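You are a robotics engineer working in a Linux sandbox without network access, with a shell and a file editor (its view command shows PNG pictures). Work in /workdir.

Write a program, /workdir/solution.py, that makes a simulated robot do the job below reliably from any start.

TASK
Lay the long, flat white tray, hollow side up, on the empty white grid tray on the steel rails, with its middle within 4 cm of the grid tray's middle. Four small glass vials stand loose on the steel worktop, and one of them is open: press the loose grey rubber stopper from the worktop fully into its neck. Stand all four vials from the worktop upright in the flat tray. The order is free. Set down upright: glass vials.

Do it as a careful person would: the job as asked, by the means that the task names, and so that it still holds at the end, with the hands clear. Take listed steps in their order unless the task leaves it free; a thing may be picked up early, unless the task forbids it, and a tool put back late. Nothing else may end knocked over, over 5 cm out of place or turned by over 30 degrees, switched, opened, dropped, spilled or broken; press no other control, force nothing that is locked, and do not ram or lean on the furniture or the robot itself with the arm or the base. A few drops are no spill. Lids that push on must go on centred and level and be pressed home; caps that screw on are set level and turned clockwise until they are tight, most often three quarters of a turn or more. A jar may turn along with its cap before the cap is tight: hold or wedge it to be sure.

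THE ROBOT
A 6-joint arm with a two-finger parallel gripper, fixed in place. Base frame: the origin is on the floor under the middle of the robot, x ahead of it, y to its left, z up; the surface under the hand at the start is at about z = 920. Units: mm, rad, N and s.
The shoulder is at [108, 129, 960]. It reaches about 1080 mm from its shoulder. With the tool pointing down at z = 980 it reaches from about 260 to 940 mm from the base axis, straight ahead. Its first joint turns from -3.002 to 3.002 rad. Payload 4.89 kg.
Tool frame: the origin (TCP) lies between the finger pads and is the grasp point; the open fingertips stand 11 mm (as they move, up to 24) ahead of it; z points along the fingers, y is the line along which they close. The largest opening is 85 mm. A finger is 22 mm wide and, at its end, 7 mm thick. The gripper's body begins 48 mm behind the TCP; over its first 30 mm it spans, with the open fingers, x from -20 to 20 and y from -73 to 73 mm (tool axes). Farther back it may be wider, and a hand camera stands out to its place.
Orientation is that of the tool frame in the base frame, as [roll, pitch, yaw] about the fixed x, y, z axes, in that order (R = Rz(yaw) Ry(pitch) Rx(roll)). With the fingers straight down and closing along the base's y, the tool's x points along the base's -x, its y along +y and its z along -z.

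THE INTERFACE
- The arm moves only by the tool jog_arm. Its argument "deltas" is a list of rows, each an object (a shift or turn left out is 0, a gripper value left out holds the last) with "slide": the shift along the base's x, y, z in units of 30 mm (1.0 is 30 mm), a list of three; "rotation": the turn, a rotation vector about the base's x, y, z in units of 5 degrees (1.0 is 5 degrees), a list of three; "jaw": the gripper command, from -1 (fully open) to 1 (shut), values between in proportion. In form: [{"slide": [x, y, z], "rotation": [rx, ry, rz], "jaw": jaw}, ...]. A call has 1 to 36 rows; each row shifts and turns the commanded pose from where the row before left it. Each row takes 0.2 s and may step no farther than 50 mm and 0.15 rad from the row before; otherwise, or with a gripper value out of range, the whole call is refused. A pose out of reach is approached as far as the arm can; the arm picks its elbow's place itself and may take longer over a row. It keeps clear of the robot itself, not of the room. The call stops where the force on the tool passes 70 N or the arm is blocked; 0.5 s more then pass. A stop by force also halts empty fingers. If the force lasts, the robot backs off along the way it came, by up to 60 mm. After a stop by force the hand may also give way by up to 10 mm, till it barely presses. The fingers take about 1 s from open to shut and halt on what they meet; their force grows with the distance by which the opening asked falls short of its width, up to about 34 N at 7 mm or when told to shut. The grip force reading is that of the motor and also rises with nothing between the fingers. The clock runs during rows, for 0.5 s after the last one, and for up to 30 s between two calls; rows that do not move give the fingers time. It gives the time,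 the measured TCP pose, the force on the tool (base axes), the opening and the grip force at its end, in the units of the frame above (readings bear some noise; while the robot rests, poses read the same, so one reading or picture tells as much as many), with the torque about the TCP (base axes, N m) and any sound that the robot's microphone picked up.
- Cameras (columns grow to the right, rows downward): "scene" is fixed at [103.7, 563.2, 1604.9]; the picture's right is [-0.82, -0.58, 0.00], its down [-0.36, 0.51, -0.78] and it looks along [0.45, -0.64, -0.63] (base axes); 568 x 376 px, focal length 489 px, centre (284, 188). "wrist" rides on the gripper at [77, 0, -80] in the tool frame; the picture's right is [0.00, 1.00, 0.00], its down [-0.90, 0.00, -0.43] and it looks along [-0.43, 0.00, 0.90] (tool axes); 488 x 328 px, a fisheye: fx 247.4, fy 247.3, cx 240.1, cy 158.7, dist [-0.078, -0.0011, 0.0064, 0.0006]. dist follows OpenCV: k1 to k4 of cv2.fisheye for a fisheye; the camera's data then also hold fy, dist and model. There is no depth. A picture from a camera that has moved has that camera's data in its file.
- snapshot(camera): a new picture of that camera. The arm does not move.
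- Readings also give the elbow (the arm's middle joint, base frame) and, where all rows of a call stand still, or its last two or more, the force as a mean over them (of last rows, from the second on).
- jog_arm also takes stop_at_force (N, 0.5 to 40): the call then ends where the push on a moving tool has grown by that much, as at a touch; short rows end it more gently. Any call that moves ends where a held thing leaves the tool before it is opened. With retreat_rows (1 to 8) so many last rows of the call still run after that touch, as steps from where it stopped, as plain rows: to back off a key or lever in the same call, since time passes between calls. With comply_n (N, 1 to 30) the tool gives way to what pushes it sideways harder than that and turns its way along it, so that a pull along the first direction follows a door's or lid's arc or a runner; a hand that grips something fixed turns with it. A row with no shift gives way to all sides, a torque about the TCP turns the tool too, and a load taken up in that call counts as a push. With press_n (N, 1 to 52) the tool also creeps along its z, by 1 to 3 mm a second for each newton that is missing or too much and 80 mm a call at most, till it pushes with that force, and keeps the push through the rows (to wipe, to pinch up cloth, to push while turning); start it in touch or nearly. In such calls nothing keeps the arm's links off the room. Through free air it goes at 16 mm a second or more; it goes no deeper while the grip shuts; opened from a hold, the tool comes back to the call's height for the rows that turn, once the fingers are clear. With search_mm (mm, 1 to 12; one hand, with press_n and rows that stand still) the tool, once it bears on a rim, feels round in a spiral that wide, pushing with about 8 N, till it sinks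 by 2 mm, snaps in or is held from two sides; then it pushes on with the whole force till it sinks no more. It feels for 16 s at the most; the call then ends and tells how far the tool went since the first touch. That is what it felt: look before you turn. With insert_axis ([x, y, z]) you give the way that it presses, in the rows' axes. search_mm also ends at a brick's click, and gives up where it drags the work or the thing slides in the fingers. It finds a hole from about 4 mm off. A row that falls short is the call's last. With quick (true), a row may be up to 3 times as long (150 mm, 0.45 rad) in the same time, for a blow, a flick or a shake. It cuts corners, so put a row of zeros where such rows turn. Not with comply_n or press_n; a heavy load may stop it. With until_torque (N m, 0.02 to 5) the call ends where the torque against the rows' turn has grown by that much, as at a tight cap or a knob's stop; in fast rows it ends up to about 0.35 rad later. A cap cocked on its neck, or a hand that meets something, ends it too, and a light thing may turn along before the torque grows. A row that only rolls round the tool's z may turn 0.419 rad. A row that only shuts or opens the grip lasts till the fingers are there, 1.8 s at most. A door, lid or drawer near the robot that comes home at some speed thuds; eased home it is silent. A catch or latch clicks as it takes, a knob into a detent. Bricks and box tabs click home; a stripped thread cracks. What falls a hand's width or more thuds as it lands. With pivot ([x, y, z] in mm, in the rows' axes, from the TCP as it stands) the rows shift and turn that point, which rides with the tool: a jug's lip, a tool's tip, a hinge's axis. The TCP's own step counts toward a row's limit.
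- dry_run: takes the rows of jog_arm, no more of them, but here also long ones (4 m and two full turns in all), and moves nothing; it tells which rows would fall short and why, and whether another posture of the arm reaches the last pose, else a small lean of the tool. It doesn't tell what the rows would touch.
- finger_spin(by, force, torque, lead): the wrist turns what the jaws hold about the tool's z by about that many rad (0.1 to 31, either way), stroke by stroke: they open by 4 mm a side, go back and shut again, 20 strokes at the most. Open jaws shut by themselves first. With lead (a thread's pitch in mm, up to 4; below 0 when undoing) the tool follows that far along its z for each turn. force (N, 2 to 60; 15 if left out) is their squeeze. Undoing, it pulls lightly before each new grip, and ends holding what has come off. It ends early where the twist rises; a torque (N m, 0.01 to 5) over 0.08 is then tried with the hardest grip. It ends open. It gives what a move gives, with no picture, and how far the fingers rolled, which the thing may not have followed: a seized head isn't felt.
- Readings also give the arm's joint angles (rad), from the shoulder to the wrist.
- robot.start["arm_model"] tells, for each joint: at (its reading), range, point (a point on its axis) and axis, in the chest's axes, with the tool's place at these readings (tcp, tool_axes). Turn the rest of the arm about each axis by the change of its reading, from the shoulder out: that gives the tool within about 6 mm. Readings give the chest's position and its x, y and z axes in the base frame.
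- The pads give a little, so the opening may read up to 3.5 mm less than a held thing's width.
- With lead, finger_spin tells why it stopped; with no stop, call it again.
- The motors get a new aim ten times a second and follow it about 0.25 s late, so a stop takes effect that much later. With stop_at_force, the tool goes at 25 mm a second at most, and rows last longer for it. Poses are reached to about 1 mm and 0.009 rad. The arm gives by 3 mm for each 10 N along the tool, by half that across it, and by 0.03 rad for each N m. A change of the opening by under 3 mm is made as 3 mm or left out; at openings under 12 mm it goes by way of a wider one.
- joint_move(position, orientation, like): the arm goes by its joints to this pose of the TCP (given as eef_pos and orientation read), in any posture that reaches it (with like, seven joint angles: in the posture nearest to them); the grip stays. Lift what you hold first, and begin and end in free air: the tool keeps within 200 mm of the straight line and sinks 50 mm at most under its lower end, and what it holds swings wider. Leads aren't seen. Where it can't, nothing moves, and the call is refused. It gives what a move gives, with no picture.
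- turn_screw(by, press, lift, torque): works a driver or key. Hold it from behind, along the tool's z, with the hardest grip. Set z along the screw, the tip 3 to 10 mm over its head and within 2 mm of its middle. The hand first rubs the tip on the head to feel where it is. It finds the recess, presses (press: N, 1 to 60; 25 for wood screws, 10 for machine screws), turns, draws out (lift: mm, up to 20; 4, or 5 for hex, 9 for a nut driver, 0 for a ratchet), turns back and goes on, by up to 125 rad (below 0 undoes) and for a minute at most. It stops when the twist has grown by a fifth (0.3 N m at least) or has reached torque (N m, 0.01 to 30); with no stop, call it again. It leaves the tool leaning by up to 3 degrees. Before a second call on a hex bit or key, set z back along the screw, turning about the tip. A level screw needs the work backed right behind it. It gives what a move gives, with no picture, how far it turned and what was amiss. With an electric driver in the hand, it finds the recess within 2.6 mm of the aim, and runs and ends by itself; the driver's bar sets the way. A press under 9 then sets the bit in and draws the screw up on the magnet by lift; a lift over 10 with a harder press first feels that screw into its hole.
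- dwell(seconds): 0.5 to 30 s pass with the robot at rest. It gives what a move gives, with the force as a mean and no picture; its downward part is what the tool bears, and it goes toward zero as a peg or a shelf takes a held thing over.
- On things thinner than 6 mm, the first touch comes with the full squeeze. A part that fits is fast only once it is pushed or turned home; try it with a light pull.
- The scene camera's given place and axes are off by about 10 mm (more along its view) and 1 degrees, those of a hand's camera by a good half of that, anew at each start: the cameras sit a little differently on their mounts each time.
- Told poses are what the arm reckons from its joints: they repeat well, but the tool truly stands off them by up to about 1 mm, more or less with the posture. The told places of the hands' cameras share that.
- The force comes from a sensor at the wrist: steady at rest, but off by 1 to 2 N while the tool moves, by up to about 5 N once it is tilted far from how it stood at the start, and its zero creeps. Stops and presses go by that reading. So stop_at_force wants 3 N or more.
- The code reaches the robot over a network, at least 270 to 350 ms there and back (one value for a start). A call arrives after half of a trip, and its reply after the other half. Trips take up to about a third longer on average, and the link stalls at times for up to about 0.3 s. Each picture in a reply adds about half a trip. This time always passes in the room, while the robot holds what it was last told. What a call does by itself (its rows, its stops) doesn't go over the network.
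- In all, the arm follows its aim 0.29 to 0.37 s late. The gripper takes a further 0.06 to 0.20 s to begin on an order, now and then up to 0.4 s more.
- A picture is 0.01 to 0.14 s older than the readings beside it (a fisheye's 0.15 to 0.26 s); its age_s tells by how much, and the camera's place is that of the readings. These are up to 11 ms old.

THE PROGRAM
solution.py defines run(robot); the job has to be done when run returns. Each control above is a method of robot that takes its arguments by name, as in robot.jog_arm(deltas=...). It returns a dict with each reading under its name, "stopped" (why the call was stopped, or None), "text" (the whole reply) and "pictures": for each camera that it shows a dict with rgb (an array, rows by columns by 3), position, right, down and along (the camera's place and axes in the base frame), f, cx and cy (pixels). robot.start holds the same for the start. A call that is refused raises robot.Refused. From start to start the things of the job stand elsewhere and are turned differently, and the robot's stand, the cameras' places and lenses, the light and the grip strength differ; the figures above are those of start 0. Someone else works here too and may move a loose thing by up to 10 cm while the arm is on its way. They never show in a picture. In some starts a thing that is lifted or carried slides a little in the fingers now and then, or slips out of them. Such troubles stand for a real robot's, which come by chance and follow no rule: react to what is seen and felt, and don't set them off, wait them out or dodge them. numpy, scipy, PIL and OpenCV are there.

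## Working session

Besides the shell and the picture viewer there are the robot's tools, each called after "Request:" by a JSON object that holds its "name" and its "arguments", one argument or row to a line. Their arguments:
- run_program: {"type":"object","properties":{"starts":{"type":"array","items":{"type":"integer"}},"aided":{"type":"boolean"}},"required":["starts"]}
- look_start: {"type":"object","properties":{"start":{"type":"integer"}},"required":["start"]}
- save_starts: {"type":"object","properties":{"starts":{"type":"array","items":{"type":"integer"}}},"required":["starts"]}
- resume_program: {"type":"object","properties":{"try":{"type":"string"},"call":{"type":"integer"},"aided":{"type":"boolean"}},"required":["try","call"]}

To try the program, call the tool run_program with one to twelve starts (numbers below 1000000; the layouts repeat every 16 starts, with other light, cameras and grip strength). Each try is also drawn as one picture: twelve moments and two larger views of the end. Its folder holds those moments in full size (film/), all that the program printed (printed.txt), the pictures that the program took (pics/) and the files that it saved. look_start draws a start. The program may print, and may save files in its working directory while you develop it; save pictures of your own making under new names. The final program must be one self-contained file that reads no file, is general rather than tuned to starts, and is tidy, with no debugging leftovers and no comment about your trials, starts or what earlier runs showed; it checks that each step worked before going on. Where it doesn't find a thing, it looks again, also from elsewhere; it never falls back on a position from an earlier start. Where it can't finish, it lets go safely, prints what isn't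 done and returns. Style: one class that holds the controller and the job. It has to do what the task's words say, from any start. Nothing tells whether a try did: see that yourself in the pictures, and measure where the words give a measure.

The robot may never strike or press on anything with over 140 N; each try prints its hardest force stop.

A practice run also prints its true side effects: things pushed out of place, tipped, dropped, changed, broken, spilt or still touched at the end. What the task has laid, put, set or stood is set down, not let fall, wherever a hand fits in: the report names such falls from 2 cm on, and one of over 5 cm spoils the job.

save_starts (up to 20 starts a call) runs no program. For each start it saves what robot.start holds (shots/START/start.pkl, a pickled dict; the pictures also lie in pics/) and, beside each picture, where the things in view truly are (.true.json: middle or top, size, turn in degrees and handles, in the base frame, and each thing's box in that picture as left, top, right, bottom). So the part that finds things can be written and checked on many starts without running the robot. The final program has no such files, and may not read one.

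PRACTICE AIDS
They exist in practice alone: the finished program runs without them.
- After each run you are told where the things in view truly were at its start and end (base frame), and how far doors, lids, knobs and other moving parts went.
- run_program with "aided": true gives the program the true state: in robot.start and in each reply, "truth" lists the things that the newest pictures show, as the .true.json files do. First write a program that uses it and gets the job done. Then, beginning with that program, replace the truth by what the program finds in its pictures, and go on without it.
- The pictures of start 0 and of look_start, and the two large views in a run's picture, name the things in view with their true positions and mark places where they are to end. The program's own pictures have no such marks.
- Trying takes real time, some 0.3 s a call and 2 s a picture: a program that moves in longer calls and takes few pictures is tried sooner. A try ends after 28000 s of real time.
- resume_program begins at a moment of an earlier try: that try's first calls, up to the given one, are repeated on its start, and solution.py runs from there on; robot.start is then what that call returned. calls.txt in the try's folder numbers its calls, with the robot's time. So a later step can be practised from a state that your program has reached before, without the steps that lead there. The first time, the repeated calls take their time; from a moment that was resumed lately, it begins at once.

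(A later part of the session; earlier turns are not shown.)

```bash
mkdir -p /workdir/dev; cd /workdir; cat > dev/base.py <<'EOF'
import numpy as np, pickle, time
from scipy.spatial.transform import Rotation as Rot
def down(yaw):
    return Rot.from_euler('z',yaw).as_matrix()@np.diag([-1.,1,-1])
class B:
    def __init__(s,robot):
        s.r=robot; s.last=robot.start; s.log=[]
    def pose(s):
        return np.array(s.last['eef_pos'],float), Rot.from_euler('xyz',s.last['orientation']).as_matrix()
    def rows(s,p,R,step=45,jaw=None,rs=0.14):
        p0,R0=s.pose(); R=R0 if R is None else R
        d=np.array(p,float)-p0; w=Rot.from_matrix(R@R0.T).as_rotvec()
        n=int(max(1,np.ceil(np.linalg.norm(d)/step),np.ceil(np.linalg.norm(w)/rs)))
        row={'slide':(d/n/30).tolist(),'rotation':(np.degrees(w)/n/5).tolist()}
        if jaw is not None: row['jaw']=jaw
        return [dict(row) for _ in range(n)]
    def go(s,p,R=None,step=45,jaw=None,**k):
        s.last=s.r.jog_arm(deltas=s.rows(p,R,step,jaw),**k); s.show(p); return s.last
    def jaw(s,j):
        s.last=s.r.jog_arm(deltas=[{'jaw':j}]); s.show(None); return s.last
    def show(s,p):
        l=s.last
        print(round(l['time'],2),None if p is None else np.round(p,1),l['eef_pos'],l['orientation'],'F',l['wrist_force'],'M',l['moment'],'w',l['gripper_width'],l['grip_force'],l['stopped'],list(l.get('pictures',{})))
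    def snap(s,c='wrist',tag=''):
        r=s.r.snapshot(camera=c)
        s.log.append(dict(tag=tag,pic=r['pictures'][c],pos=s.last['eef_pos'],ori=s.last['orientation'],truth=r.get('truth'),w=s.last['gripper_width']))
        return r
    def save(s):
        pickle.dump(s.log,open('log.pkl','wb'))
    def truth(s,name):
        return [t for t in s.r.start['truth'] if t['name']==name]
EOF
cat dev/base.py > solution.py; cat >> solution.py <<'EOF'
def run(robot):
    b=B(robot)
    print(robot.start['truth'])
    print([m for m in dir(robot) if not m.startswith('_')])
    t=time.time()
    r=b.go([516,-172,1100],down(0)); print(r['text']); print(r.keys(), time.time()-t)
    r=b.snap(); print(r['text']); print(r.keys())
    b.go([516,-172,1010],down(np.radians(-39))); b.snap()
    b.go([516,-172,1010],down(np.radians(51))); b.snap()
    b.go([470,200,1150],down(0)); b.snap()
    b.go([470,200,1150],down(np.pi/2)); b.snap()
    b.go([470,200,1150],down(np.pi*0.95)); b.snap()
    b.go([470,200,1150],down(0.1));
    b.go([470,200,1150],down(-np.pi/2)); b.snap()
    b.go([470,200,980],down(0)); b.snap()
    b.go([470,200,1030],down(0))
    b.go([528,304,1010],down(0)); b.snap()
    b.go([580,269,1010],down(0)); b.snap()
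    b.go([866,-126,1100],down(0)); b.snap()
    b.go([866,-126,1100],down(0),jaw=1); b.jaw(1); b.snap()
    for x in (900,930,960,990):
      for y in (-76,-176):
        r=robot.dry_run(deltas=b.rows([x,y,975],down(0),step=1000)); print(x,y,r['text'])
    b.save()
EOF
```

```text
(no output)
```

Request:
{"name": "run_program", "arguments": {
  "starts": [0],
  "aided": true
}}

```text
start 0: the program ran to its end; ended at 50 s after 35 calls; force stops 0; side effects: none; picture: runs/002_start0/film.png
truly, at the start (base frame, mm): flat white tray middle [516.0, -172.0, 929.0], turned 141.0 degrees; central grid tray top top [866.0, -126.0, 948.0], turned -90.0 degrees; glass vial middle [528.0, 304.0, 944.0], turned -124.0 degrees; flat tray well top [516.0, -172.0, 925.0], turned 141.0 degrees; stoppered vial middle [600.0, -341.0, 944.0], turned -90.0 degrees; stoppered vial middle [480.0, -351.0, 944.0], turned -90.0 degrees; stoppered vial middle [580.0, 269.0, 944.0], turned -90.0 degrees; rubber stopper middle [470.0, 200.0, 925.0], turned -90.0 degrees; rubber stopper middle [600.0, -341.0, 966.0], turned -90.0 degrees; rubber stopper middle [580.0, 269.0, 966.0], turned -90.0 degrees; rubber stopper middle [480.0, -351.0, 966.0], turned -90.0 degrees; central grid tray middle [866.0, -126.0, 934.0], turned -90.0 degrees
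truly, at the end (base frame, mm): flat white tray middle [516.0, -172.0, 929.0], turned 141.0 degrees; central grid tray top top [866.0, -126.0, 948.0], turned -90.0 degrees; glass vial middle [528.0, 304.0, 944.0], turned -124.0 degrees; stoppered vial middle [600.0, -341.0, 944.0], turned -90.0 degrees; stoppered vial middle [580.0, 269.0, 944.0], turned -90.0 degrees; central grid tray middle [866.0, -126.0, 934.0], turned -90.0 degrees; rubber stopper middle [600.0, -341.0, 966.0], turned -90.0 degrees
truly, parts that move: lane stop peg slides from 0 (shut) to 25 (open) mm: 0 at the start, 0 to 0 on the way, 0 at the end
01] w 85.2 0.0 None []
15.8 [ 470  200 1150] [470.7, 200.1, 1150.4] [3.135, -0.003, -1.571] F [-0.2, 0.1, 0.3] M [-0.03, -0.04, -0.01] w 85.2 0.1 None []
19.5 [ 470  200 1150] [470.2, 199.9, 1150.4] [3.138, 0.0, -0.159] F [0.0, -0.2, 0.5] M [0.03, -0.02, -0.01] w 85.2 0.0 None []
25.4 [ 470  200 1150] [469.9, 199.7, 1150.5] [3.14, 0.001, -3.039] F [0.0, -0.4, -0.1] M [0.04, -0.01, -0.01] w 85.2 0.1 None []
28.8 [ 470  200 1150] [469.9, 199.7, 1150.5] [3.142, 0.002, 1.572] F [-0.2, -0.3, 0.1] M [0.04, -0.04, -0.01] w 85.2 0.0 None []
32.9 [470 200 980] [469.8, 199.7, 980.0] [3.14, -0.004, -3.14] F [0.1, -0.1, 0.2] M [0.02, 0.0, 0.01] w 85.2 0.1 None []
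34.9 [ 470  200 1030] [469.9, 199.8, 1030.5] [-3.134, 0.002, -3.14] F [0.1, -0.4, -0.1] M [0.07, -0.01, -0.02] w 85.2 0.0 None []
36.6 [ 528  304 1010] [527.9, 304.6, 1009.6] [-3.14, -0.003, -3.14] F [-0.2, 0.0, -0.2] M [0.01, -0.06, 0.0] w 85.2 0.1 None []
38.5 [ 580  269 1010] [580.6, 268.3, 1010.1] [3.135, 0.002, 3.135] F [0.2, -0.4, 0.2] M [0.06, 0.01, -0.01] w 85.2 0.1 None []
42.5 [ 866 -126 1100] [865.3, -125.4, 1099.8] [3.14, 0.0, -3.139] F [0.3, -0.5, -0.3] M [0.06, 0.03, -0.01] w 85.2 0.1 None []
45.0 [ 866 -126 1100] [865.9, -126.1, 1100.4] [3.14, 0.002, -3.139] F [-0.4, -0.3, 0.3] M [0.04, -0.06, -0.01] w 0.0 26.0 None []
46.2 None [865.9, -126.1, 1100.4] [3.14, 0.002, -3.139] F [-0.4, 0.0, 0.3] M [0.0, -0.07, 0.0] w 0.0 26.0 None []
900 -76 every row is in reach
900 -176 every row is in reach
930 -76 every row is in reach
930 -176 every row is in reach
960 -76 would fall short: row 1 (row 1: joint 3 at its end (1 is at the shoulder); short by 52.0 mm and 0.0 rad; no clear posture reaches the last pose from here; it does with the tool turned by [0.367, -0.367, 0.0] rad about the base axes)
960 -176 would fall short: row 1 (row 1: joint 3 at its end (1 is at the shoulder); short by 83.0 mm and 0.0 rad; no clear posture reaches the last pose from here; it does with the tool turned by [0.0, -0.524, 0.0] rad about the base axes)
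990 -76 would fall short: row 1 (row 1: joint 3 at its end (1 is at the shoulder); short by 115.0 mm and 0.0 rad; no clear posture reaches the last pose from here; it does with the tool turned by [0.0, -0.524, 0.0] rad about the base axes)
990 -176 would fall short: row 1 (row 1: joint 3 at its end (1 is at the shoulder); short by 127.0 mm and 0.0 rad; no clear posture reaches the last pose from here; it does with the tool turned by [0.0, -0.524, 0.0] rad about the base axes)
```

```bash
cd /workdir/runs/002_start0; ls . pics film; head -c 7000 printed.txt | tail -c 4500; cat calls.txt | head -20
cat > /workdir/dev/mont.py <<'EOF'
import sys,pickle,cv2,numpy as np
def mont(ims,cols,out,scale=1):
    ims=[cv2.resize(i,None,fx=scale,fy=scale,interpolation=cv2.INTER_CUBIC) if scale!=1 else i for i in ims]
    h=max(i.shape[0] for i in ims); w=max(i.shape[1] for i in ims)
    ims=[np.pad(i if i.ndim==3 else np.dstack([i]*3),((0,h-i.shape[0]),(0,w-i.shape[1]),(0,0))) for i in ims]
    while len(ims)%cols: ims.append(np.zeros_like(ims[0]))
    cv2.imwrite(out,np.vstack([np.hstack(ims[k:k+cols]) for k in range(0,len(ims),cols)]))
if __name__=='__main__':
    L=pickle.load(open(sys.argv[1],'rb'))
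    mont([np.ascontiguousarray(l['pic']['rgb'][:,:,::-1]) for l in L],3,'/tmp/m.png')
EOF
python3 /workdir/dev/mont.py log.pkl
```

```text
.:
calls.txt
film
film.png
log.pkl
pics
printed.txt
solution.py

film:
00_0s.png
01_8s.png
02_8s.png
03_16s.png
04_25s.png
05_25s.png
06_33s.png
07_33s.png
08_39s.png
09_45s.png
10_45s.png
11_50s.png

pics:
000_scene.json
000_scene.png
000_wrist.json
000_wrist.png
002_wrist.json
002_wrist.png
004_wrist.json
004_wrist.png
007_wrist.json
007_wrist.png
009_wrist.json
009_wrist.png
012_wrist.json
012_wrist.png
014_wrist.json
014_wrist.png
018_wrist.json
018_wrist.png
021_wrist.json
021_wrist.png
024_wrist.json
024_wrist.png
027_wrist.json
027_wrist.png
029_wrist.json
029_wrist.png
033_wrist.json
033_wrist.png
0]}, {'name': 'rubber stopper', 'centre': [470.0, 200.0, 925.0], 'size': [19.0, 19.0, 10.0], 'yaw': -90.0, 'tilt': 0, 'foot_top_z': [920.0, 930.0]}, {'name': 'rubber stopper', 'centre': [600.0, -341.0, 966.0], 'size': [19.0, 19.0, 10.0], 'yaw': -90.0, 'tilt': 0, 'foot_top_z': [961.0, 971.0]}, {'name': 'rubber stopper', 'centre': [580.0, 269.0, 966.0], 'size': [19.0, 19.0, 10.0], 'yaw': -90.0, 'tilt': 0, 'foot_top_z': [961.0, 971.0]}, {'name': 'rubber stopper', 'centre': [480.0, -351.0, 966.0], 'size': [19.0, 19.0, 10.0], 'yaw': -90.0, 'tilt': 0, 'foot_top_z': [961.0, 971.0]}, {'name': 'central grid tray', 'centre': [866.0, -126.0, 934.0], 'size': [220.0, 232.0, 28.0], 'yaw': -90.0, 'tilt': 0, 'foot_top_z': [920.0, 948.0]}]
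['Refused', 'start']
1.6 [ 516 -172 1100] [515.7, -172.2, 1100.2] [3.14, 0.002, -3.142] F [0.2, -0.2, 0.2] M [0.01, 0.03, -0.01] w 85.2 0.1 None []
time: 1.6
eef_pos: [515.7, -172.2, 1100.2]
orientation: [3.14, 0.002, -3.142]
wrist_force: [0.2, -0.2, 0.2]
moment: [0.01, 0.03, -0.01]
gripper_width: 85.2
grip_force: 0.1
joint angles: [-0.641, -0.051, 0.0, 1.73, 1.679, 1.567, -0.641]
elbow: [46.9, 18.1, 1384.1]
joints allow a turn about the tool's z of: [3.665, -2.269]
chest position: [-0.1, 0.1, 960.1]
chest axes: [[1.0, -0.0001, 0.0], [0.0001, 1.0, 0.0], [0.0, 0.0, 1.0]]
dict_keys(['stopped', 'text', 'time', 'eef_pos', 'orientation', 'wrist_force', 'moment', 'gripper_width', 'grip_force', 'joint angles', 'elbow', "joints allow a turn about the tool's z of", 'chest position', 'chest axes', 'truth', 'pictures']) 1.2437281608581543
taken
dict_keys(['stopped', 'text', 'taken', 'truth', 'pictures'])
4.3 [ 516 -172 1010] [516.2, -172.1, 1010.1] [-3.14, -0.004, 2.463] F [-0.4, -0.6, 0.3] M [0.08, -0.07, 0.0] w 85.2 0.1 None []
8.2 [ 516 -172 1010] [516.7, -171.8, 1010.3] [3.141, 0.004, -2.252] F [-0.3, 0.0, 0.5] M [-0.01, -0.07, 0.01] w 85.2 0.2 None []
11.7 [ 470  200 1150] [469.4, 200.2, 1149.1] [-3.131, 0.0, 3.14] F [0.0, -0.1, 0.4] M [0.03, -0.02, -0.01] w 85.2 0.0 None []
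15.8 [ 470  200 1150] [470.7, 200.1, 1150.4] [3.135, -0.003, -1.571] F [-0.2, 0.1, 0.3] M [-0.03, -0.04, -0.01] w 85.2 0.1 None []
19.5 [ 470  200 1150] [470.2, 199.9, 1150.4] [3.138, 0.0, -0.159] F [0.0, -0.2, 0.5] M [0.03, -0.02, -0.01] w 85.2 0.0 None []
25.4 [ 470  200 1150] [469.9, 199.7, 1150.5] [3.14, 0.001, -3.039] F [0.0, -0.4, -0.1] M [0.04, -0.01, -0.01] w 85.2 0.1 None []
28.8 [ 470  200 1150] [469.9, 199.7, 1150.5] [3.142, 0.002, 1.572] F [-0.2, -0.3, 0.1] M [0.04, -0.04, -0.01] w 85.2 0.0 None []
32.9 [470 200 980] [469.8, 199.7, 980.0] [3.14, -0.004, -3.14] F [0.1, -0.1, 0.2] M [0.02, 0.0, 0.01] w 85.2 0.1 None []
34.9 [ 470  200 1030] [469.9, 199.8, 1030.5] [-3.134, 0.002, -3.14] F [0.1, -0.4, -0.1] M [0.07, -0.01, -0.02] w 85.2 0.0 None []
36.6 [ 528  304 1010] [527.9, 304.6, 1009.6] [-3.14, -0.003, -3.14] F [-0.2, 0.0, -0.2] M [0.01, -0.06, 0.0] w 85.2 0.1 None []
38.5 [ 580  269 1010] [580.6, 268.3, 1010.1] [3.135, 0.002, 3.135] F [0.2, -0.4, 0.2] M [0.06, 0.01, -0.01] w 85.2 0.1 None []
42.5 [ 866 -126 1100] [865.3, -125.4, 1099.8] [3.14, 0.0, -3.139] F [0.3, -0.5, -0.3] M [0.06, 0.03, -0.01] w 85.2 0.1 None []
45.0 [ 866 -126 1100] [865.9, -126.1, 1100.4] [3.14, 0.002, -3.139] F [-0.4, -0.3, 0.3] M [0.04, -0.06, -0.01] w 0.0 26.0 None []
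46.2 None [865.9, -126.1, 1100.4] [3.14, 0.002, -3.139] F [-0.4, 0.0, 0.3] M [0.0, -0.07, 0.0] w 0.0 26.0 None []
900 -76 every row is in reach
900 -176 every row is in reach
930 -76 every row is in reach
930 -176 every row is in reach
960 -76 would fall short: row 1 (row 1: joint 3 at its end (1 is at the shoulder); short by 52.0 mm and 0.0 rad; no clear posture reaches the last pose from here; it does with the tool turned by [0.367, -0.367, 0.0] rad about the base axes)
960 -176 would fall short: row 1 (row 1: joint 3 at its end (1 is at the shoulder); short by 83.0 mm and 0.0 rad; no clear posture reaches the last pose from here; it does with the tool turned by [0.0, -0.524, 0.0] rad about the base axes)
990 -76 would fall short: row 1 (row 1: joint 3 at its end (1 is at the shoulder); short by 115.0 mm and 0.0 rad; no clear posture reaches the last pose from here; it does with the tool turned by [0.0, -0.524, 0.0] rad about the base axes)
990 -176 would fall short: row 1 (row 1: joint 3 at its end (1 is at the shoulder); short by 127.0 mm and 0.0 rad; no clear posture reaches the last pose from here; it does with the tool turned by [0.0, -0.524, 0.0] rad about the base axes)
1 1.6 s jog_arm
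2 2.1 s snapshot
3 4.3 s jog_arm
4 4.6 s snapshot
5 8.2 s jog_arm
6 8.6 s snapshot
7 11.7 s jog_arm
8 12.1 s snapshot
9 15.8 s jog_arm
10 16.1 s snapshot
11 19.5 s jog_arm
12 19.9 s snapshot
13 25.4 s jog_arm
14 28.8 s jog_arm
15 29.2 s snapshot
16 32.9 s jog_arm
17 33.3 s snapshot
18 34.9 s jog_arm
19 36.6 s jog_arm
20 36.9 s snapshot
```

View /tmp/m.png

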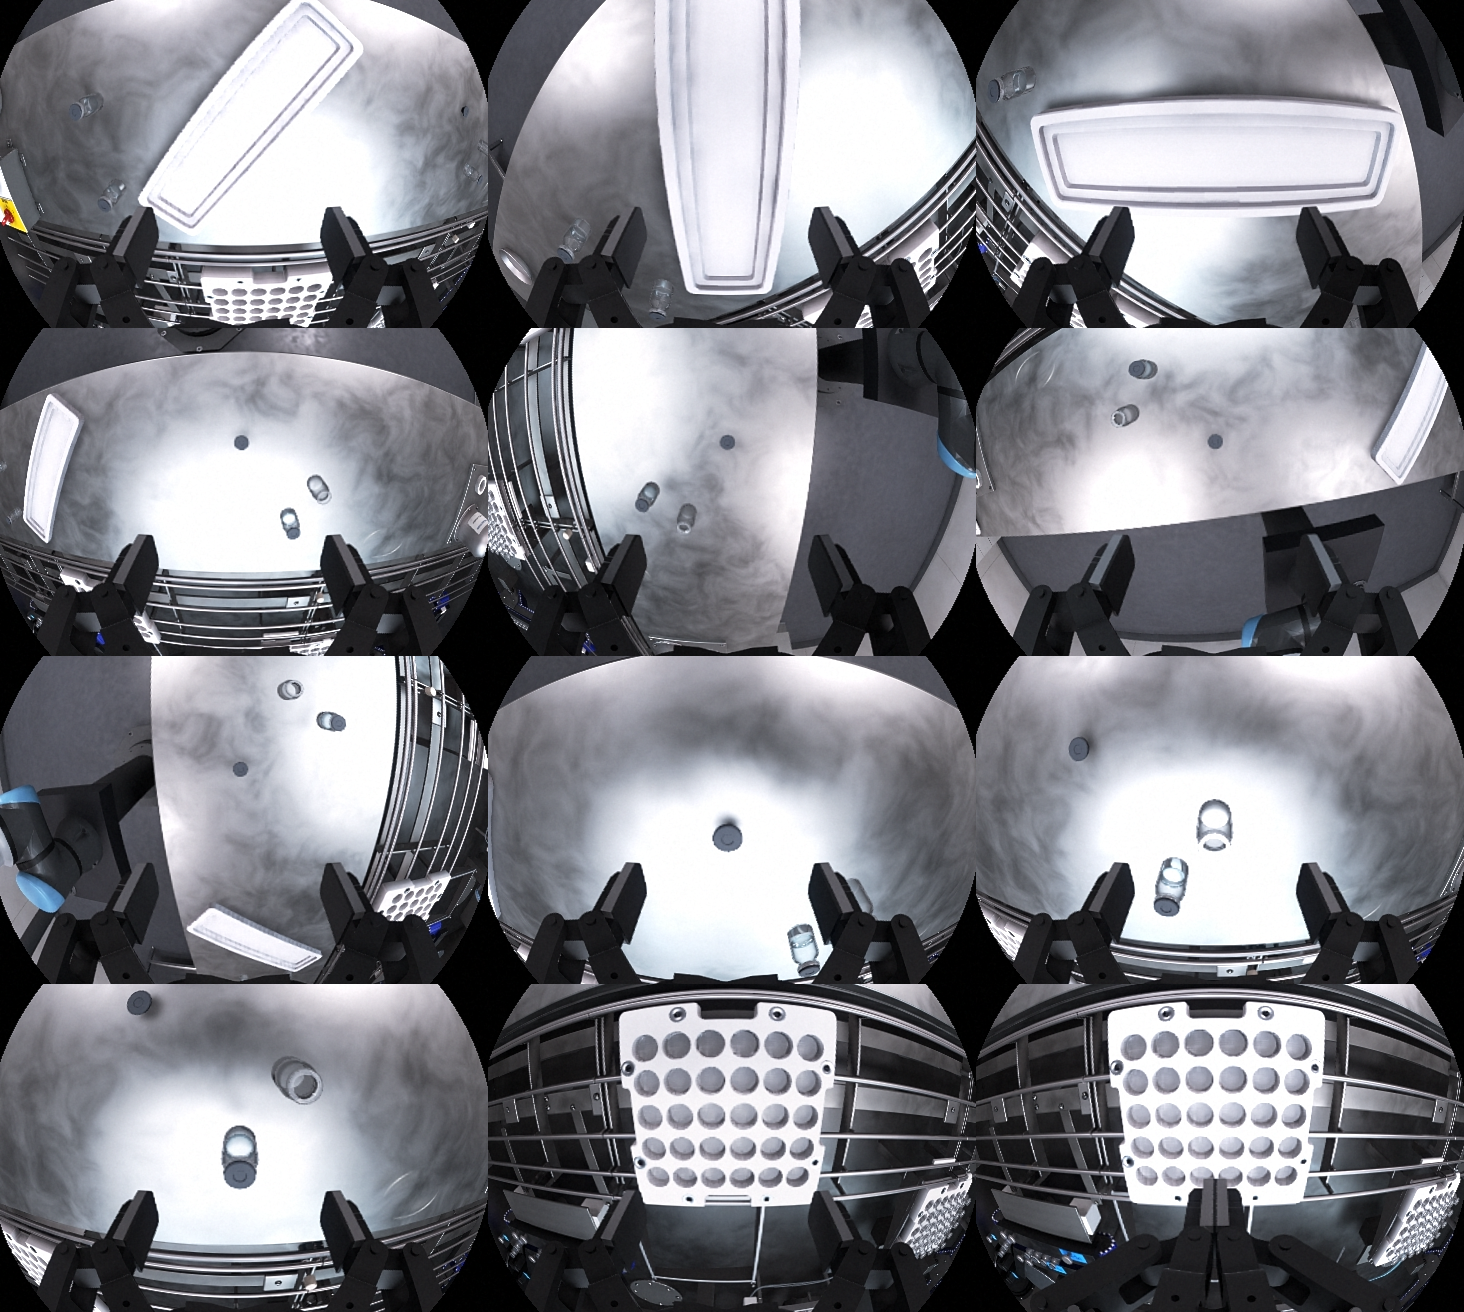

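```bash
cd /workdir; cat dev/base.py > solution.py; cat >> solution.py <<'EOF'
def run(robot):
    b=B(robot)
    # fingertip reach against opening
    for j in (1,0.75,0.5,0.3,0,-0.5,-1):
        b.go([560,80,955],down(0),jaw=j); b.jaw(j)
        b.go([560,80,925],down(0),step=2,stop_at_force=4)
        b.last=robot.dwell(seconds=0.5); print('touch',j); b.show(None)
    b.go([560,80,1000],down(0),jaw=1)
    a=np.radians(141-180); c=np.array([516,-172.]); n=np.array([-np.sin(a),np.cos(a)])
    for off in (0,20,25,30,42):
        p=c+n*off
        b.go([*p,972],down(a),jaw=1)
        b.go([*p,940],down(a),step=1.5,stop_at_force=4)
        b.last=robot.dwell(seconds=0.5); print('touch tray',off); b.show(None)
        b.go([*p,972],down(a))
    b.go([*c,1000],down(a),jaw=-1)
    u=np.array([np.cos(a),np.sin(a)])
    b.go([*(c+u*0),960],down(a)); b.snap()
    b.go([*(c+u*130),960],down(a)); b.snap()
    b.go([*(c+u*130),1000],down(a))
    b.go([*(c+n*77),1000],down(a+np.pi/2))
    b.go([*(c+n*77),960],down(a+np.pi/2)); b.snap()
    b.go([*(c+n*77),1050],down(0))
    # side views
    R=Rot.from_euler('y',-35,degrees=True).as_matrix()@down(0)
    b.go([470,200,1050],R)
    b.go([455,200,965],R); b.snap()
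    b.go([455,200,1050],R)
    b.go([500,304,1000],R); b.snap()
    b.go([528,304,1030],down(0))
    b.go([528+60,304,1000],down(0)); b.snap()
    b.save()
EOF
```

```text
(no output)
```

Request:
{"name": "run_program", "arguments": {
  "starts": [0],
  "aided": true
}}

```text
start 0: the program ran to its end; ended at 120 s after 68 calls; force stops 0; side effects: none; picture: runs/003_start0/film.png
truly, at the start (base frame, mm): flat white tray middle [516.0, -172.0, 929.0], turned 141.0 degrees; central grid tray top top [866.0, -126.0, 948.0], turned -90.0 degrees; glass vial middle [528.0, 304.0, 944.0], turned -124.0 degrees; flat tray well top [516.0, -172.0, 925.0], turned 141.0 degrees; stoppered vial middle [600.0, -341.0, 944.0], turned -90.0 degrees; stoppered vial middle [480.0, -351.0, 944.0], turned -90.0 degrees; stoppered vial middle [580.0, 269.0, 944.0], turned -90.0 degrees; rubber stopper middle [470.0, 200.0, 925.0], turned -90.0 degrees; rubber stopper middle [600.0, -341.0, 966.0], turned -90.0 degrees; rubber stopper middle [580.0, 269.0, 966.0], turned -90.0 degrees; rubber stopper middle [480.0, -351.0, 966.0], turned -90.0 degrees; central grid tray middle [866.0, -126.0, 934.0], turned -90.0 degrees
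truly, at the end (base frame, mm): flat white tray middle [516.0, -172.0, 929.0], turned 141.0 degrees; central grid tray top top [866.0, -126.0, 948.0], turned -90.0 degrees; glass vial middle [528.0, 304.0, 944.0], turned -124.0 degrees; flat tray well top [516.0, -172.0, 925.0], turned 141.0 degrees; stoppered vial middle [600.0, -341.0, 944.0], turned -90.0 degrees; stoppered vial middle [480.0, -351.0, 944.0], turned -90.0 degrees; stoppered vial middle [580.0, 269.0, 944.0], turned -90.0 degrees; rubber stopper middle [580.0, 269.0, 966.0], turned -90.0 degrees; rubber stopper middle [470.0, 200.0, 925.0], turned -90.0 degrees; lane stop peg middle [770.0, 355.0, 928.0], slid to 0.0 (shut 0.0, open 25.0)
truly, parts that move: lane stop peg slides from 0 (shut) to 25 (open) mm: 0 at the start, 0 to 0 on the way, 0 at the end; main switch turns from 0 (shut) to 60 (open) degrees: 60 at the start, 60 to 60 on the way, 60 at the end; infeed switch turns from 0 (shut) to 60 (open) degrees: 0 at the start, 0 to 0 on the way, 0 at the end
 w 0.0 26.9 None []
86.7 [ 534.9 -148.7  972. ] [534.5, -147.8, 971.9] [3.14, 0.005, 2.465] F [-0.2, -0.5, 0.1] M [0.07, -0.03, -0.02] w 0.0 26.7 None []
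88.0 [ 542.4 -139.4  972. ] [542.8, -139.8, 972.1] [3.14, -0.001, 2.457] F [0.0, -1.2, 0.2] M [0.16, -0.02, -0.01] w 0.0 26.7 None []
90.7 [ 542.4 -139.4  940. ] [542.6, -139.7, 962.1] [3.14, -0.001, 2.457] F [0.3, -0.2, 1.1] M [0.0, 0.01, 0.0] w 0.0 27.2 stopped in row 9: the force on the tool changed by as much as was asked; the commanded pose now lies on the row's line, as far along as the tool got []
touch tray 42
92.0 None [542.6, -139.7, 962.1] [3.14, -0.001, 2.457] F [0.4, -0.1, 0.8] M [0.01, 0.04, 0.01] w 0.0 27.1 None []
93.2 [ 542.4 -139.4  972. ] [542.3, -139.8, 971.3] [3.14, 0.0, 2.457] F [0.8, 0.0, 0.2] M [0.0, 0.11, -0.02] w 0.0 26.9 None []
94.8 [ 516. -172. 1000.] [516.1, -171.5, 1000.6] [-3.142, 0.0, 2.466] F [0.8, -0.1, 0.2] M [0.02, 0.09, -0.01] w 75.6 0.0 None []
96.0 [ 516. -172.  960.] [516.4, -172.0, 960.2] [3.14, -0.002, 2.466] F [0.1, -0.1, 0.7] M [0.01, -0.02, 0.01] w 85.2 0.0 None []
98.2 [ 617.  -253.8  960. ] [616.6, -254.5, 958.8] [-3.138, 0.0, 2.457] F [0.5, -0.1, 0.2] M [0.0, 0.06, -0.01] w 85.2 0.1 None []
99.9 [ 617.  -253.8 1000. ] [616.8, -253.1, 1001.2] [-3.138, 0.005, 2.458] F [0.6, 0.0, 0.4] M [0.0, 0.07, -0.02] w 85.2 0.1 None []
103.3 [ 564.5 -112.2 1000. ] [564.1, -112.7, 999.7] [3.14, 0.0, -2.248] F [0.4, -0.6, 0.5] M [0.09, 0.04, 0.0] w 85.2 0.2 None []
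104.6 [ 564.5 -112.2  960. ] [564.2, -113.1, 960.0] [3.138, 0.0, -2.248] F [0.4, -0.1, 0.9] M [0.01, 0.04, 0.0] w 85.2 0.0 None []
107.6 [ 564.5 -112.2 1050. ] [564.4, -111.9, 1050.0] [3.14, -0.003, 3.133] F [0.0, -0.3, -0.1] M [0.05, -0.01, -0.01] w 85.2 0.0 None []
110.2 [ 470  200 1050] [469.9, 200.3, 1050.4] [-3.135, 0.613, -3.141] F [1.6, -0.5, 0.4] M [0.08, 0.18, 0.04] w 85.2 0.0 None []
111.6 [455 200 965] [455.3, 199.5, 964.9] [-3.136, 0.609, -3.131] F [1.8, -0.1, 0.4] M [0.04, 0.2, 0.02] w 85.2 0.0 None []
113.8 [ 455  200 1050] [454.8, 200.1, 1050.1] [3.131, 0.609, 3.135] F [2.0, 0.0, 0.0] M [0.02, 0.19, 0.0] w 85.2 0.0 None []
115.5 [ 500  304 1000] [500.1, 304.4, 999.3] [-3.138, 0.613, 3.14] F [1.9, -0.4, 0.5] M [0.06, 0.22, 0.03] w 85.2 0.0 None []
118.0 [ 528  304 1030] [527.7, 303.7, 1030.5] [-3.141, 0.002, -3.14] F [0.4, -0.3, 0.1] M [0.04, 0.04, -0.02] w 85.2 0.0 None []
119.4 [ 588  304 1000] [588.2, 304.1, 1000.2] [-3.141, 0.0, -3.14] F [0.6, -0.4, 0.3] M [0.04, 0.05, -0.01] w 85.2 0.1 None []
```

```bash
cd /workdir/runs/003_start0; grep -A1 ^touch printed.txt | cut -c1-140 | grep -v '^--' | paste - -; python3 /workdir/dev/mont.py log.pkl
```

```text
touch 1	7.2 None [559.8, 79.9, 944.0] [3.14, 0.0, -3.141] F [0.1, -0.5, 0.0] M [0.06, 0.0, 0.0] w 0.0 26.7 None []
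touch 0.75	14.4 None [560.4, 80.3, 944.4] [3.14, 0.0, -3.141] F [0.0, -0.1, 0.8] M [0.02, -0.01, 0.0] w 10.8 0.0 None []
touch 0.5	21.3 None [560.3, 79.7, 944.2] [-3.136, 0.003, -3.142] F [-0.1, 0.2, 0.8] M [-0.02, -0.03, -0.01] w 20.8 0.1 None []
touch 0.3	28.4 None [559.8, 80.1, 943.6] [3.14, -0.002, -3.142] F [-0.2, -0.4, 0.6] M [0.05, -0.04, 0.0] w 30.0 0.0 None []
touch 0	35.6 None [559.8, 80.2, 942.2] [3.14, -0.002, -3.142] F [-0.3, -0.2, 0.6] M [0.01, -0.05, 0.0] w 42.8 0.0 None []
touch -0.5	43.5 None [560.0, 80.4, 938.1] [-3.138, 0.002, 3.141] F [0.3, -0.4, 0.8] M [0.07, 0.04, 0.0] w 64.0 0.4 None []
touch -1	52.3 None [560.1, 79.9, 931.0] [3.14, -0.003, -3.141] F [0.1, -0.3, 1.2] M [0.06, 0.02, 0.0] w 85.2 0.4 None []
touch tray 0	62.6 None [516.3, -172.3, 948.7] [-3.138, -0.002, 2.458] F [0.2, -0.9, 0.4] M [0.14, 0.01, 0.0] w 0.0 26.9 None []
touch tray 20	70.7 None [528.0, -156.8, 953.3] [3.138, 0.002, 2.459] F [0.0, -0.4, 0.5] M [0.04, 0.01, 0.01] w 0.0 26.8 None []
touch tray 25	78.3 None [531.6, -152.7, 954.4] [3.138, -0.003, 2.464] F [0.1, -0.2, 0.7] M [0.01, 0.01, 0.0] w 0.0 26.7 None []
touch tray 30	85.5 None [535.4, -149.1, 956.3] [-3.136, -0.005, 2.464] F [0.2, -0.2, 0.8] M [0.03, 0.03, 0.01] w 0.0 26.9 None []
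touch tray 42	92.0 None [542.6, -139.7, 962.1] [3.14, -0.001, 2.457] F [0.4, -0.1, 0.8] M [0.01, 0.04, 0.01] w 0.0 27.1 None []
```

View /tmp/m.png

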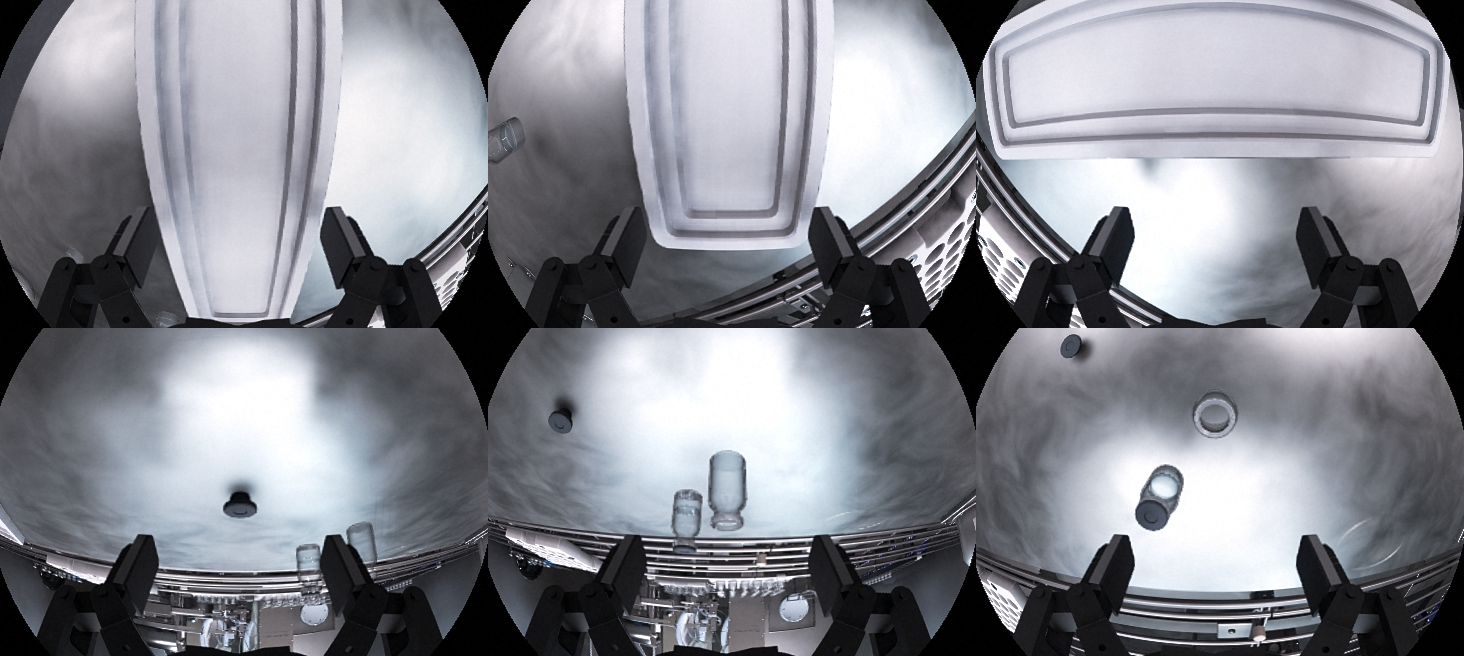

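```bash
cd /workdir; cat > dev/base.py <<'EOF'
import numpy as np, pickle, time
from scipy.spatial.transform import Rotation as Rot
def down(yaw):
    return Rot.from_euler('z',yaw).as_matrix()@np.diag([-1.,1,-1])
def J(w): return float(np.clip(1-w/42.5,-1,1))
class B:
    def __init__(s,robot):
        s.r=robot; s.last=robot.start; s.log=[]; s.cp,s.cR=s.pose()
    def pose(s):
        return np.array(s.last['eef_pos'],float), Rot.from_euler('xyz',s.last['orientation']).as_matrix()
    def rows(s,p,R,step=45,jaw=None,rs=0.14):
        p0,R0=s.cp,s.cR; R=R0 if R is None else R
        d=np.array(p,float)-p0; w=Rot.from_matrix(R@R0.T).as_rotvec()
        n=int(max(1,np.ceil(np.linalg.norm(d)/step),np.ceil(np.linalg.norm(w)/rs)))
        row={'slide':(d/n/30).tolist(),'rotation':(np.degrees(w)/n/5).tolist()}
        if jaw is not None: row['jaw']=jaw
        return [dict(row) for _ in range(n)]
    def go(s,p,R=None,step=45,jaw=None,**k):
        s.last=s.r.jog_arm(deltas=s.rows(p,R,step,jaw),**k); s.show(p)
        if s.last['stopped']: s.cp,s.cR=s.pose()
        else: s.cp=np.array(p,float); s.cR=s.cR if R is None else R
        return s.last
    def jaw(s,j):
        s.last=s.r.jog_arm(deltas=[{'jaw':j}]); s.show(None); return s.last
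    def dwell(s,t=0.5):
        s.last=s.r.dwell(seconds=t); s.show(None)
    def show(s,p):
        l=s.last
        print(round(l['time'],1),None if p is None else np.round(p,1),l['eef_pos'],l['orientation'],'F',l['wrist_force'],'M',l['moment'],'w',l['gripper_width'],l['grip_force'],(l['stopped'] or '')[:60], l.get('sound',''))
    def snap(s,c='wrist',tag=''):
        r=s.r.snapshot(camera=c)
        s.log.append(dict(tag=tag,pic=r['pictures'][c],pos=s.last['eef_pos'],ori=s.last['orientation'],truth=r.get('truth'),w=s.last['gripper_width']))
        return r
    def tell(s,*names):
        for t in s.snap()['truth']:
            if t['name'] in names: print('    T',t['name'],t['centre'],t['yaw'],t['tilt'])
    def save(s):
        pickle.dump(s.log,open('log.pkl','wb'))
    def truth(s,name):
        return [t for t in s.r.start['truth'] if t['name']==name]
EOF
cat dev/base.py > solution.py; cat >> solution.py <<'EOF'
def run(robot):
    b=B(robot)
    # stopper
    b.go([470,200,980],down(0),jaw=J(40)); b.go([470,200,950.5],step=10); b.dwell(); b.tell('rubber stopper')
    b.jaw(J(12)); b.tell('rubber stopper')
    b.go([470,200,1010],step=20); b.tell('rubber stopper')
    b.go([528,304,1005]); b.dwell(); b.tell('rubber stopper','glass vial')
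    b.go([528,304,980],step=1,stop_at_force=4); print(b.last['text']); b.tell('rubber stopper','glass vial')
    b.last=robot.jog_arm(deltas=[{}]*10,press_n=15); print(b.last['text']); b.cp,b.cR=b.pose(); b.tell('rubber stopper','glass vial')
    b.jaw(J(35)); b.go([528,304,1005],down(0)); b.tell('rubber stopper','glass vial')
    b.jaw(1); b.go([528,304,985],step=1,stop_at_force=4)
    b.last=robot.jog_arm(deltas=[{}]*15,press_n=35); print(b.last['text']); b.cp,b.cR=b.pose()
    b.go([528,304,1030],down(0),jaw=J(50)); b.tell('rubber stopper','glass vial')
    # tray
    a=np.radians(141-180); c=np.array([516,-172.]); n=np.array([-np.sin(a),np.cos(a)])
    p=c+n*36
    b.go([*p,1030],down(a),jaw=J(50)); b.dwell(1)
    b.go([*p,948],step=5,stop_at_force=4); b.jaw(1); b.tell('flat white tray')
    b.go([*p,1000],step=8); b.dwell(1); b.tell('flat white tray'); b.snap('scene')
    b.go([866,-126+36,1000],down(0),step=30); b.dwell(1); b.tell('flat white tray','central grid tray'); b.snap('scene')
    b.go([866,-126+36,965],step=2,stop_at_force=4); b.dwell(); b.tell('flat white tray','central grid tray')
    b.jaw(J(45)); b.go([866,-90,1050],down(0)); b.tell('flat white tray','central grid tray')
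    # vial
    b.go([528,304,1050],jaw=J(55)); b.go([528,304,964],step=15); b.jaw(J(20)); b.go([528,304,1020],step=15); b.dwell(); b.tell('glass vial','rubber stopper')
    b.go([866,-126,1020],step=30); b.go([866,-126,990],step=2,stop_at_force=3); b.dwell(); b.jaw(J(40)); b.go([866,-126,1060],step=15); b.tell('glass vial','rubber stopper','flat white tray'); b.snap('scene')
    b.save()
EOF
```

```text
(no output)
```

Request:
{"name": "run_program", "arguments": {
  "starts": [0],
  "aided": true
}}

```text
start 0: the program ran to its end; ended at 98 s after 55 calls; force stops 0; side effects: none; picture: runs/004_start0/film.png
truly, at the start (base frame, mm): flat white tray middle [516.0, -172.0, 929.0], turned 141.0 degrees; central grid tray top top [866.0, -126.0, 948.0], turned -90.0 degrees; glass vial middle [528.0, 304.0, 944.0], turned -124.0 degrees; flat tray well top [516.0, -172.0, 925.0], turned 141.0 degrees; stoppered vial middle [600.0, -341.0, 944.0], turned -90.0 degrees; stoppered vial middle [480.0, -351.0, 944.0], turned -90.0 degrees; stoppered vial middle [580.0, 269.0, 944.0], turned -90.0 degrees; rubber stopper middle [470.0, 200.0, 925.0], turned -90.0 degrees; rubber stopper middle [600.0, -341.0, 966.0], turned -90.0 degrees; rubber stopper middle [580.0, 269.0, 966.0], turned -90.0 degrees; rubber stopper middle [480.0, -351.0, 966.0], turned -90.0 degrees; central grid tray middle [866.0, -126.0, 934.0], turned -90.0 degrees
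truly, at the end (base frame, mm): flat white tray middle [866.0, -126.0, 957.0], turned -180.0 degrees; central grid tray top top [866.0, -126.0, 948.0], turned -90.0 degrees; glass vial middle [869.0, -126.0, 977.0], turned -123.0 degrees; flat tray well top [866.0, -126.0, 953.0], turned -180.0 degrees; stoppered vial middle [600.0, -341.0, 944.0], turned -90.0 degrees; stoppered vial middle [580.0, 269.0, 944.0], turned -90.0 degrees; rubber stopper middle [869.0, -126.0, 999.0], turned -90.0 degrees; central grid tray middle [866.0, -126.0, 934.0], turned -90.0 degrees
truly, parts that move: lane stop peg slides from 0 (shut) to 25 (open) mm: 0 at the start, 0 to 0 on the way, 0 at the end
.6 33.6  
60.6 None [866.4, -89.3, 1000.5] [3.138, 0.0, -3.138] F [-0.2, -0.4, -2.8] M [0.16, -0.04, 0.0] w 21.6 34.3  
    T flat white tray [866.0, -126.0, 980.0] -180.0 1
    T central grid tray [866.0, -126.0, 934.0] -90.0 0
65.7 [866 -90 965] [866.4, -89.5, 977.1] [-3.136, -0.005, -3.14] F [0.1, -0.5, -1.9] M [0.11, -0.09, 0.0] w 21.6 33.5 stopped in row 15: the force on the tool changed by as much  
67.0 None [866.4, -89.5, 977.4] [-3.14, -0.005, -3.14] F [-0.1, -0.1, -1.3] M [0.07, 0.04, -0.02] w 21.6 33.9  
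    T flat white tray [866.0, -126.0, 957.0] -180.0 0
    T central grid tray [866.0, -126.0, 934.0] -90.0 0
69.2 None [866.8, -89.7, 977.7] [3.139, -0.002, -3.14] F [-0.1, -0.3, 0.4] M [0.06, -0.03, -0.01] w 45.2 0.1  
70.7 [ 866  -90 1050] [865.8, -90.2, 1049.6] [3.135, 0.0, -3.14] F [-0.1, -0.4, 0.0] M [0.05, -0.02, -0.02] w 45.2 0.1  
    T flat white tray [866.0, -126.0, 957.0] -180.0 0
    T central grid tray [866.0, -126.0, 934.0] -90.0 0
74.6 [ 528  304 1050] [527.4, 303.4, 1050.5] [3.136, 0.003, -3.14] F [0.0, -0.3, 0.5] M [0.06, -0.01, -0.01] w 55.2 0.0  
77.0 [528 304 964] [528.0, 303.2, 963.9] [3.135, 0.002, -3.14] F [0.0, -0.6, 0.2] M [0.07, -0.02, 0.0] w 55.2 0.0  
79.5 None [528.0, 303.1, 964.0] [3.135, 0.002, -3.14] F [-0.1, -0.6, 0.3] M [0.08, -0.02, 0.0] w 22.0 18.2  
81.3 [ 528  304 1020] [527.4, 303.0, 1020.0] [3.135, 0.002, -3.14] F [0.2, -0.2, 0.3] M [0.02, 0.01, -0.01] w 22.0 18.3  
82.8 None [527.5, 303.0, 1020.0] [3.135, 0.002, -3.14] F [0.4, -0.2, 0.0] M [0.03, 0.04, -0.02] w 22.0 17.7  
    T glass vial [530.0, 303.0, 1000.0] -124.0 0
    T rubber stopper [530.0, 303.0, 1022.0] -90.0 0
    T rubber stopper [580.0, 269.0, 966.0] -90.0 0
88.3 [ 866 -126 1020] [865.7, -126.2, 1020.0] [3.135, 0.002, -3.14] F [-0.4, -0.3, 0.3] M [0.04, -0.07, -0.01] w 22.0 18.1  
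92.0 [ 866 -126  990] [865.9, -126.3, 997.3] [3.135, 0.002, -3.14] F [0.7, -0.4, 1.0] M [0.06, 0.06, 0.01] w 22.0 18.4 stopped in row 14: the force on the tool changed by as much  
93.3 None [865.9, -126.3, 997.3] [3.135, 0.002, -3.14] F [0.5, -0.5, 0.9] M [0.07, 0.06, 0.01] w 22.0 18.1  
95.0 None [865.9, -126.3, 997.2] [3.135, 0.002, -3.14] F [0.5, -0.5, 0.7] M [0.07, 0.06, 0.0] w 40.0 0.2  
97.1 [ 866 -126 1060] [866.3, -125.4, 1059.0] [3.135, 0.002, -3.14] F [0.1, -0.1, 0.2] M [0.01, 0.0, -0.02] w 40.0 0.2  
    T flat white tray [866.0, -126.0, 957.0] -180.0 0
    T glass vial [869.0, -126.0, 977.0] -123.0 0
    T rubber stopper [869.0, -126.0, 999.0] -90.0 0
```

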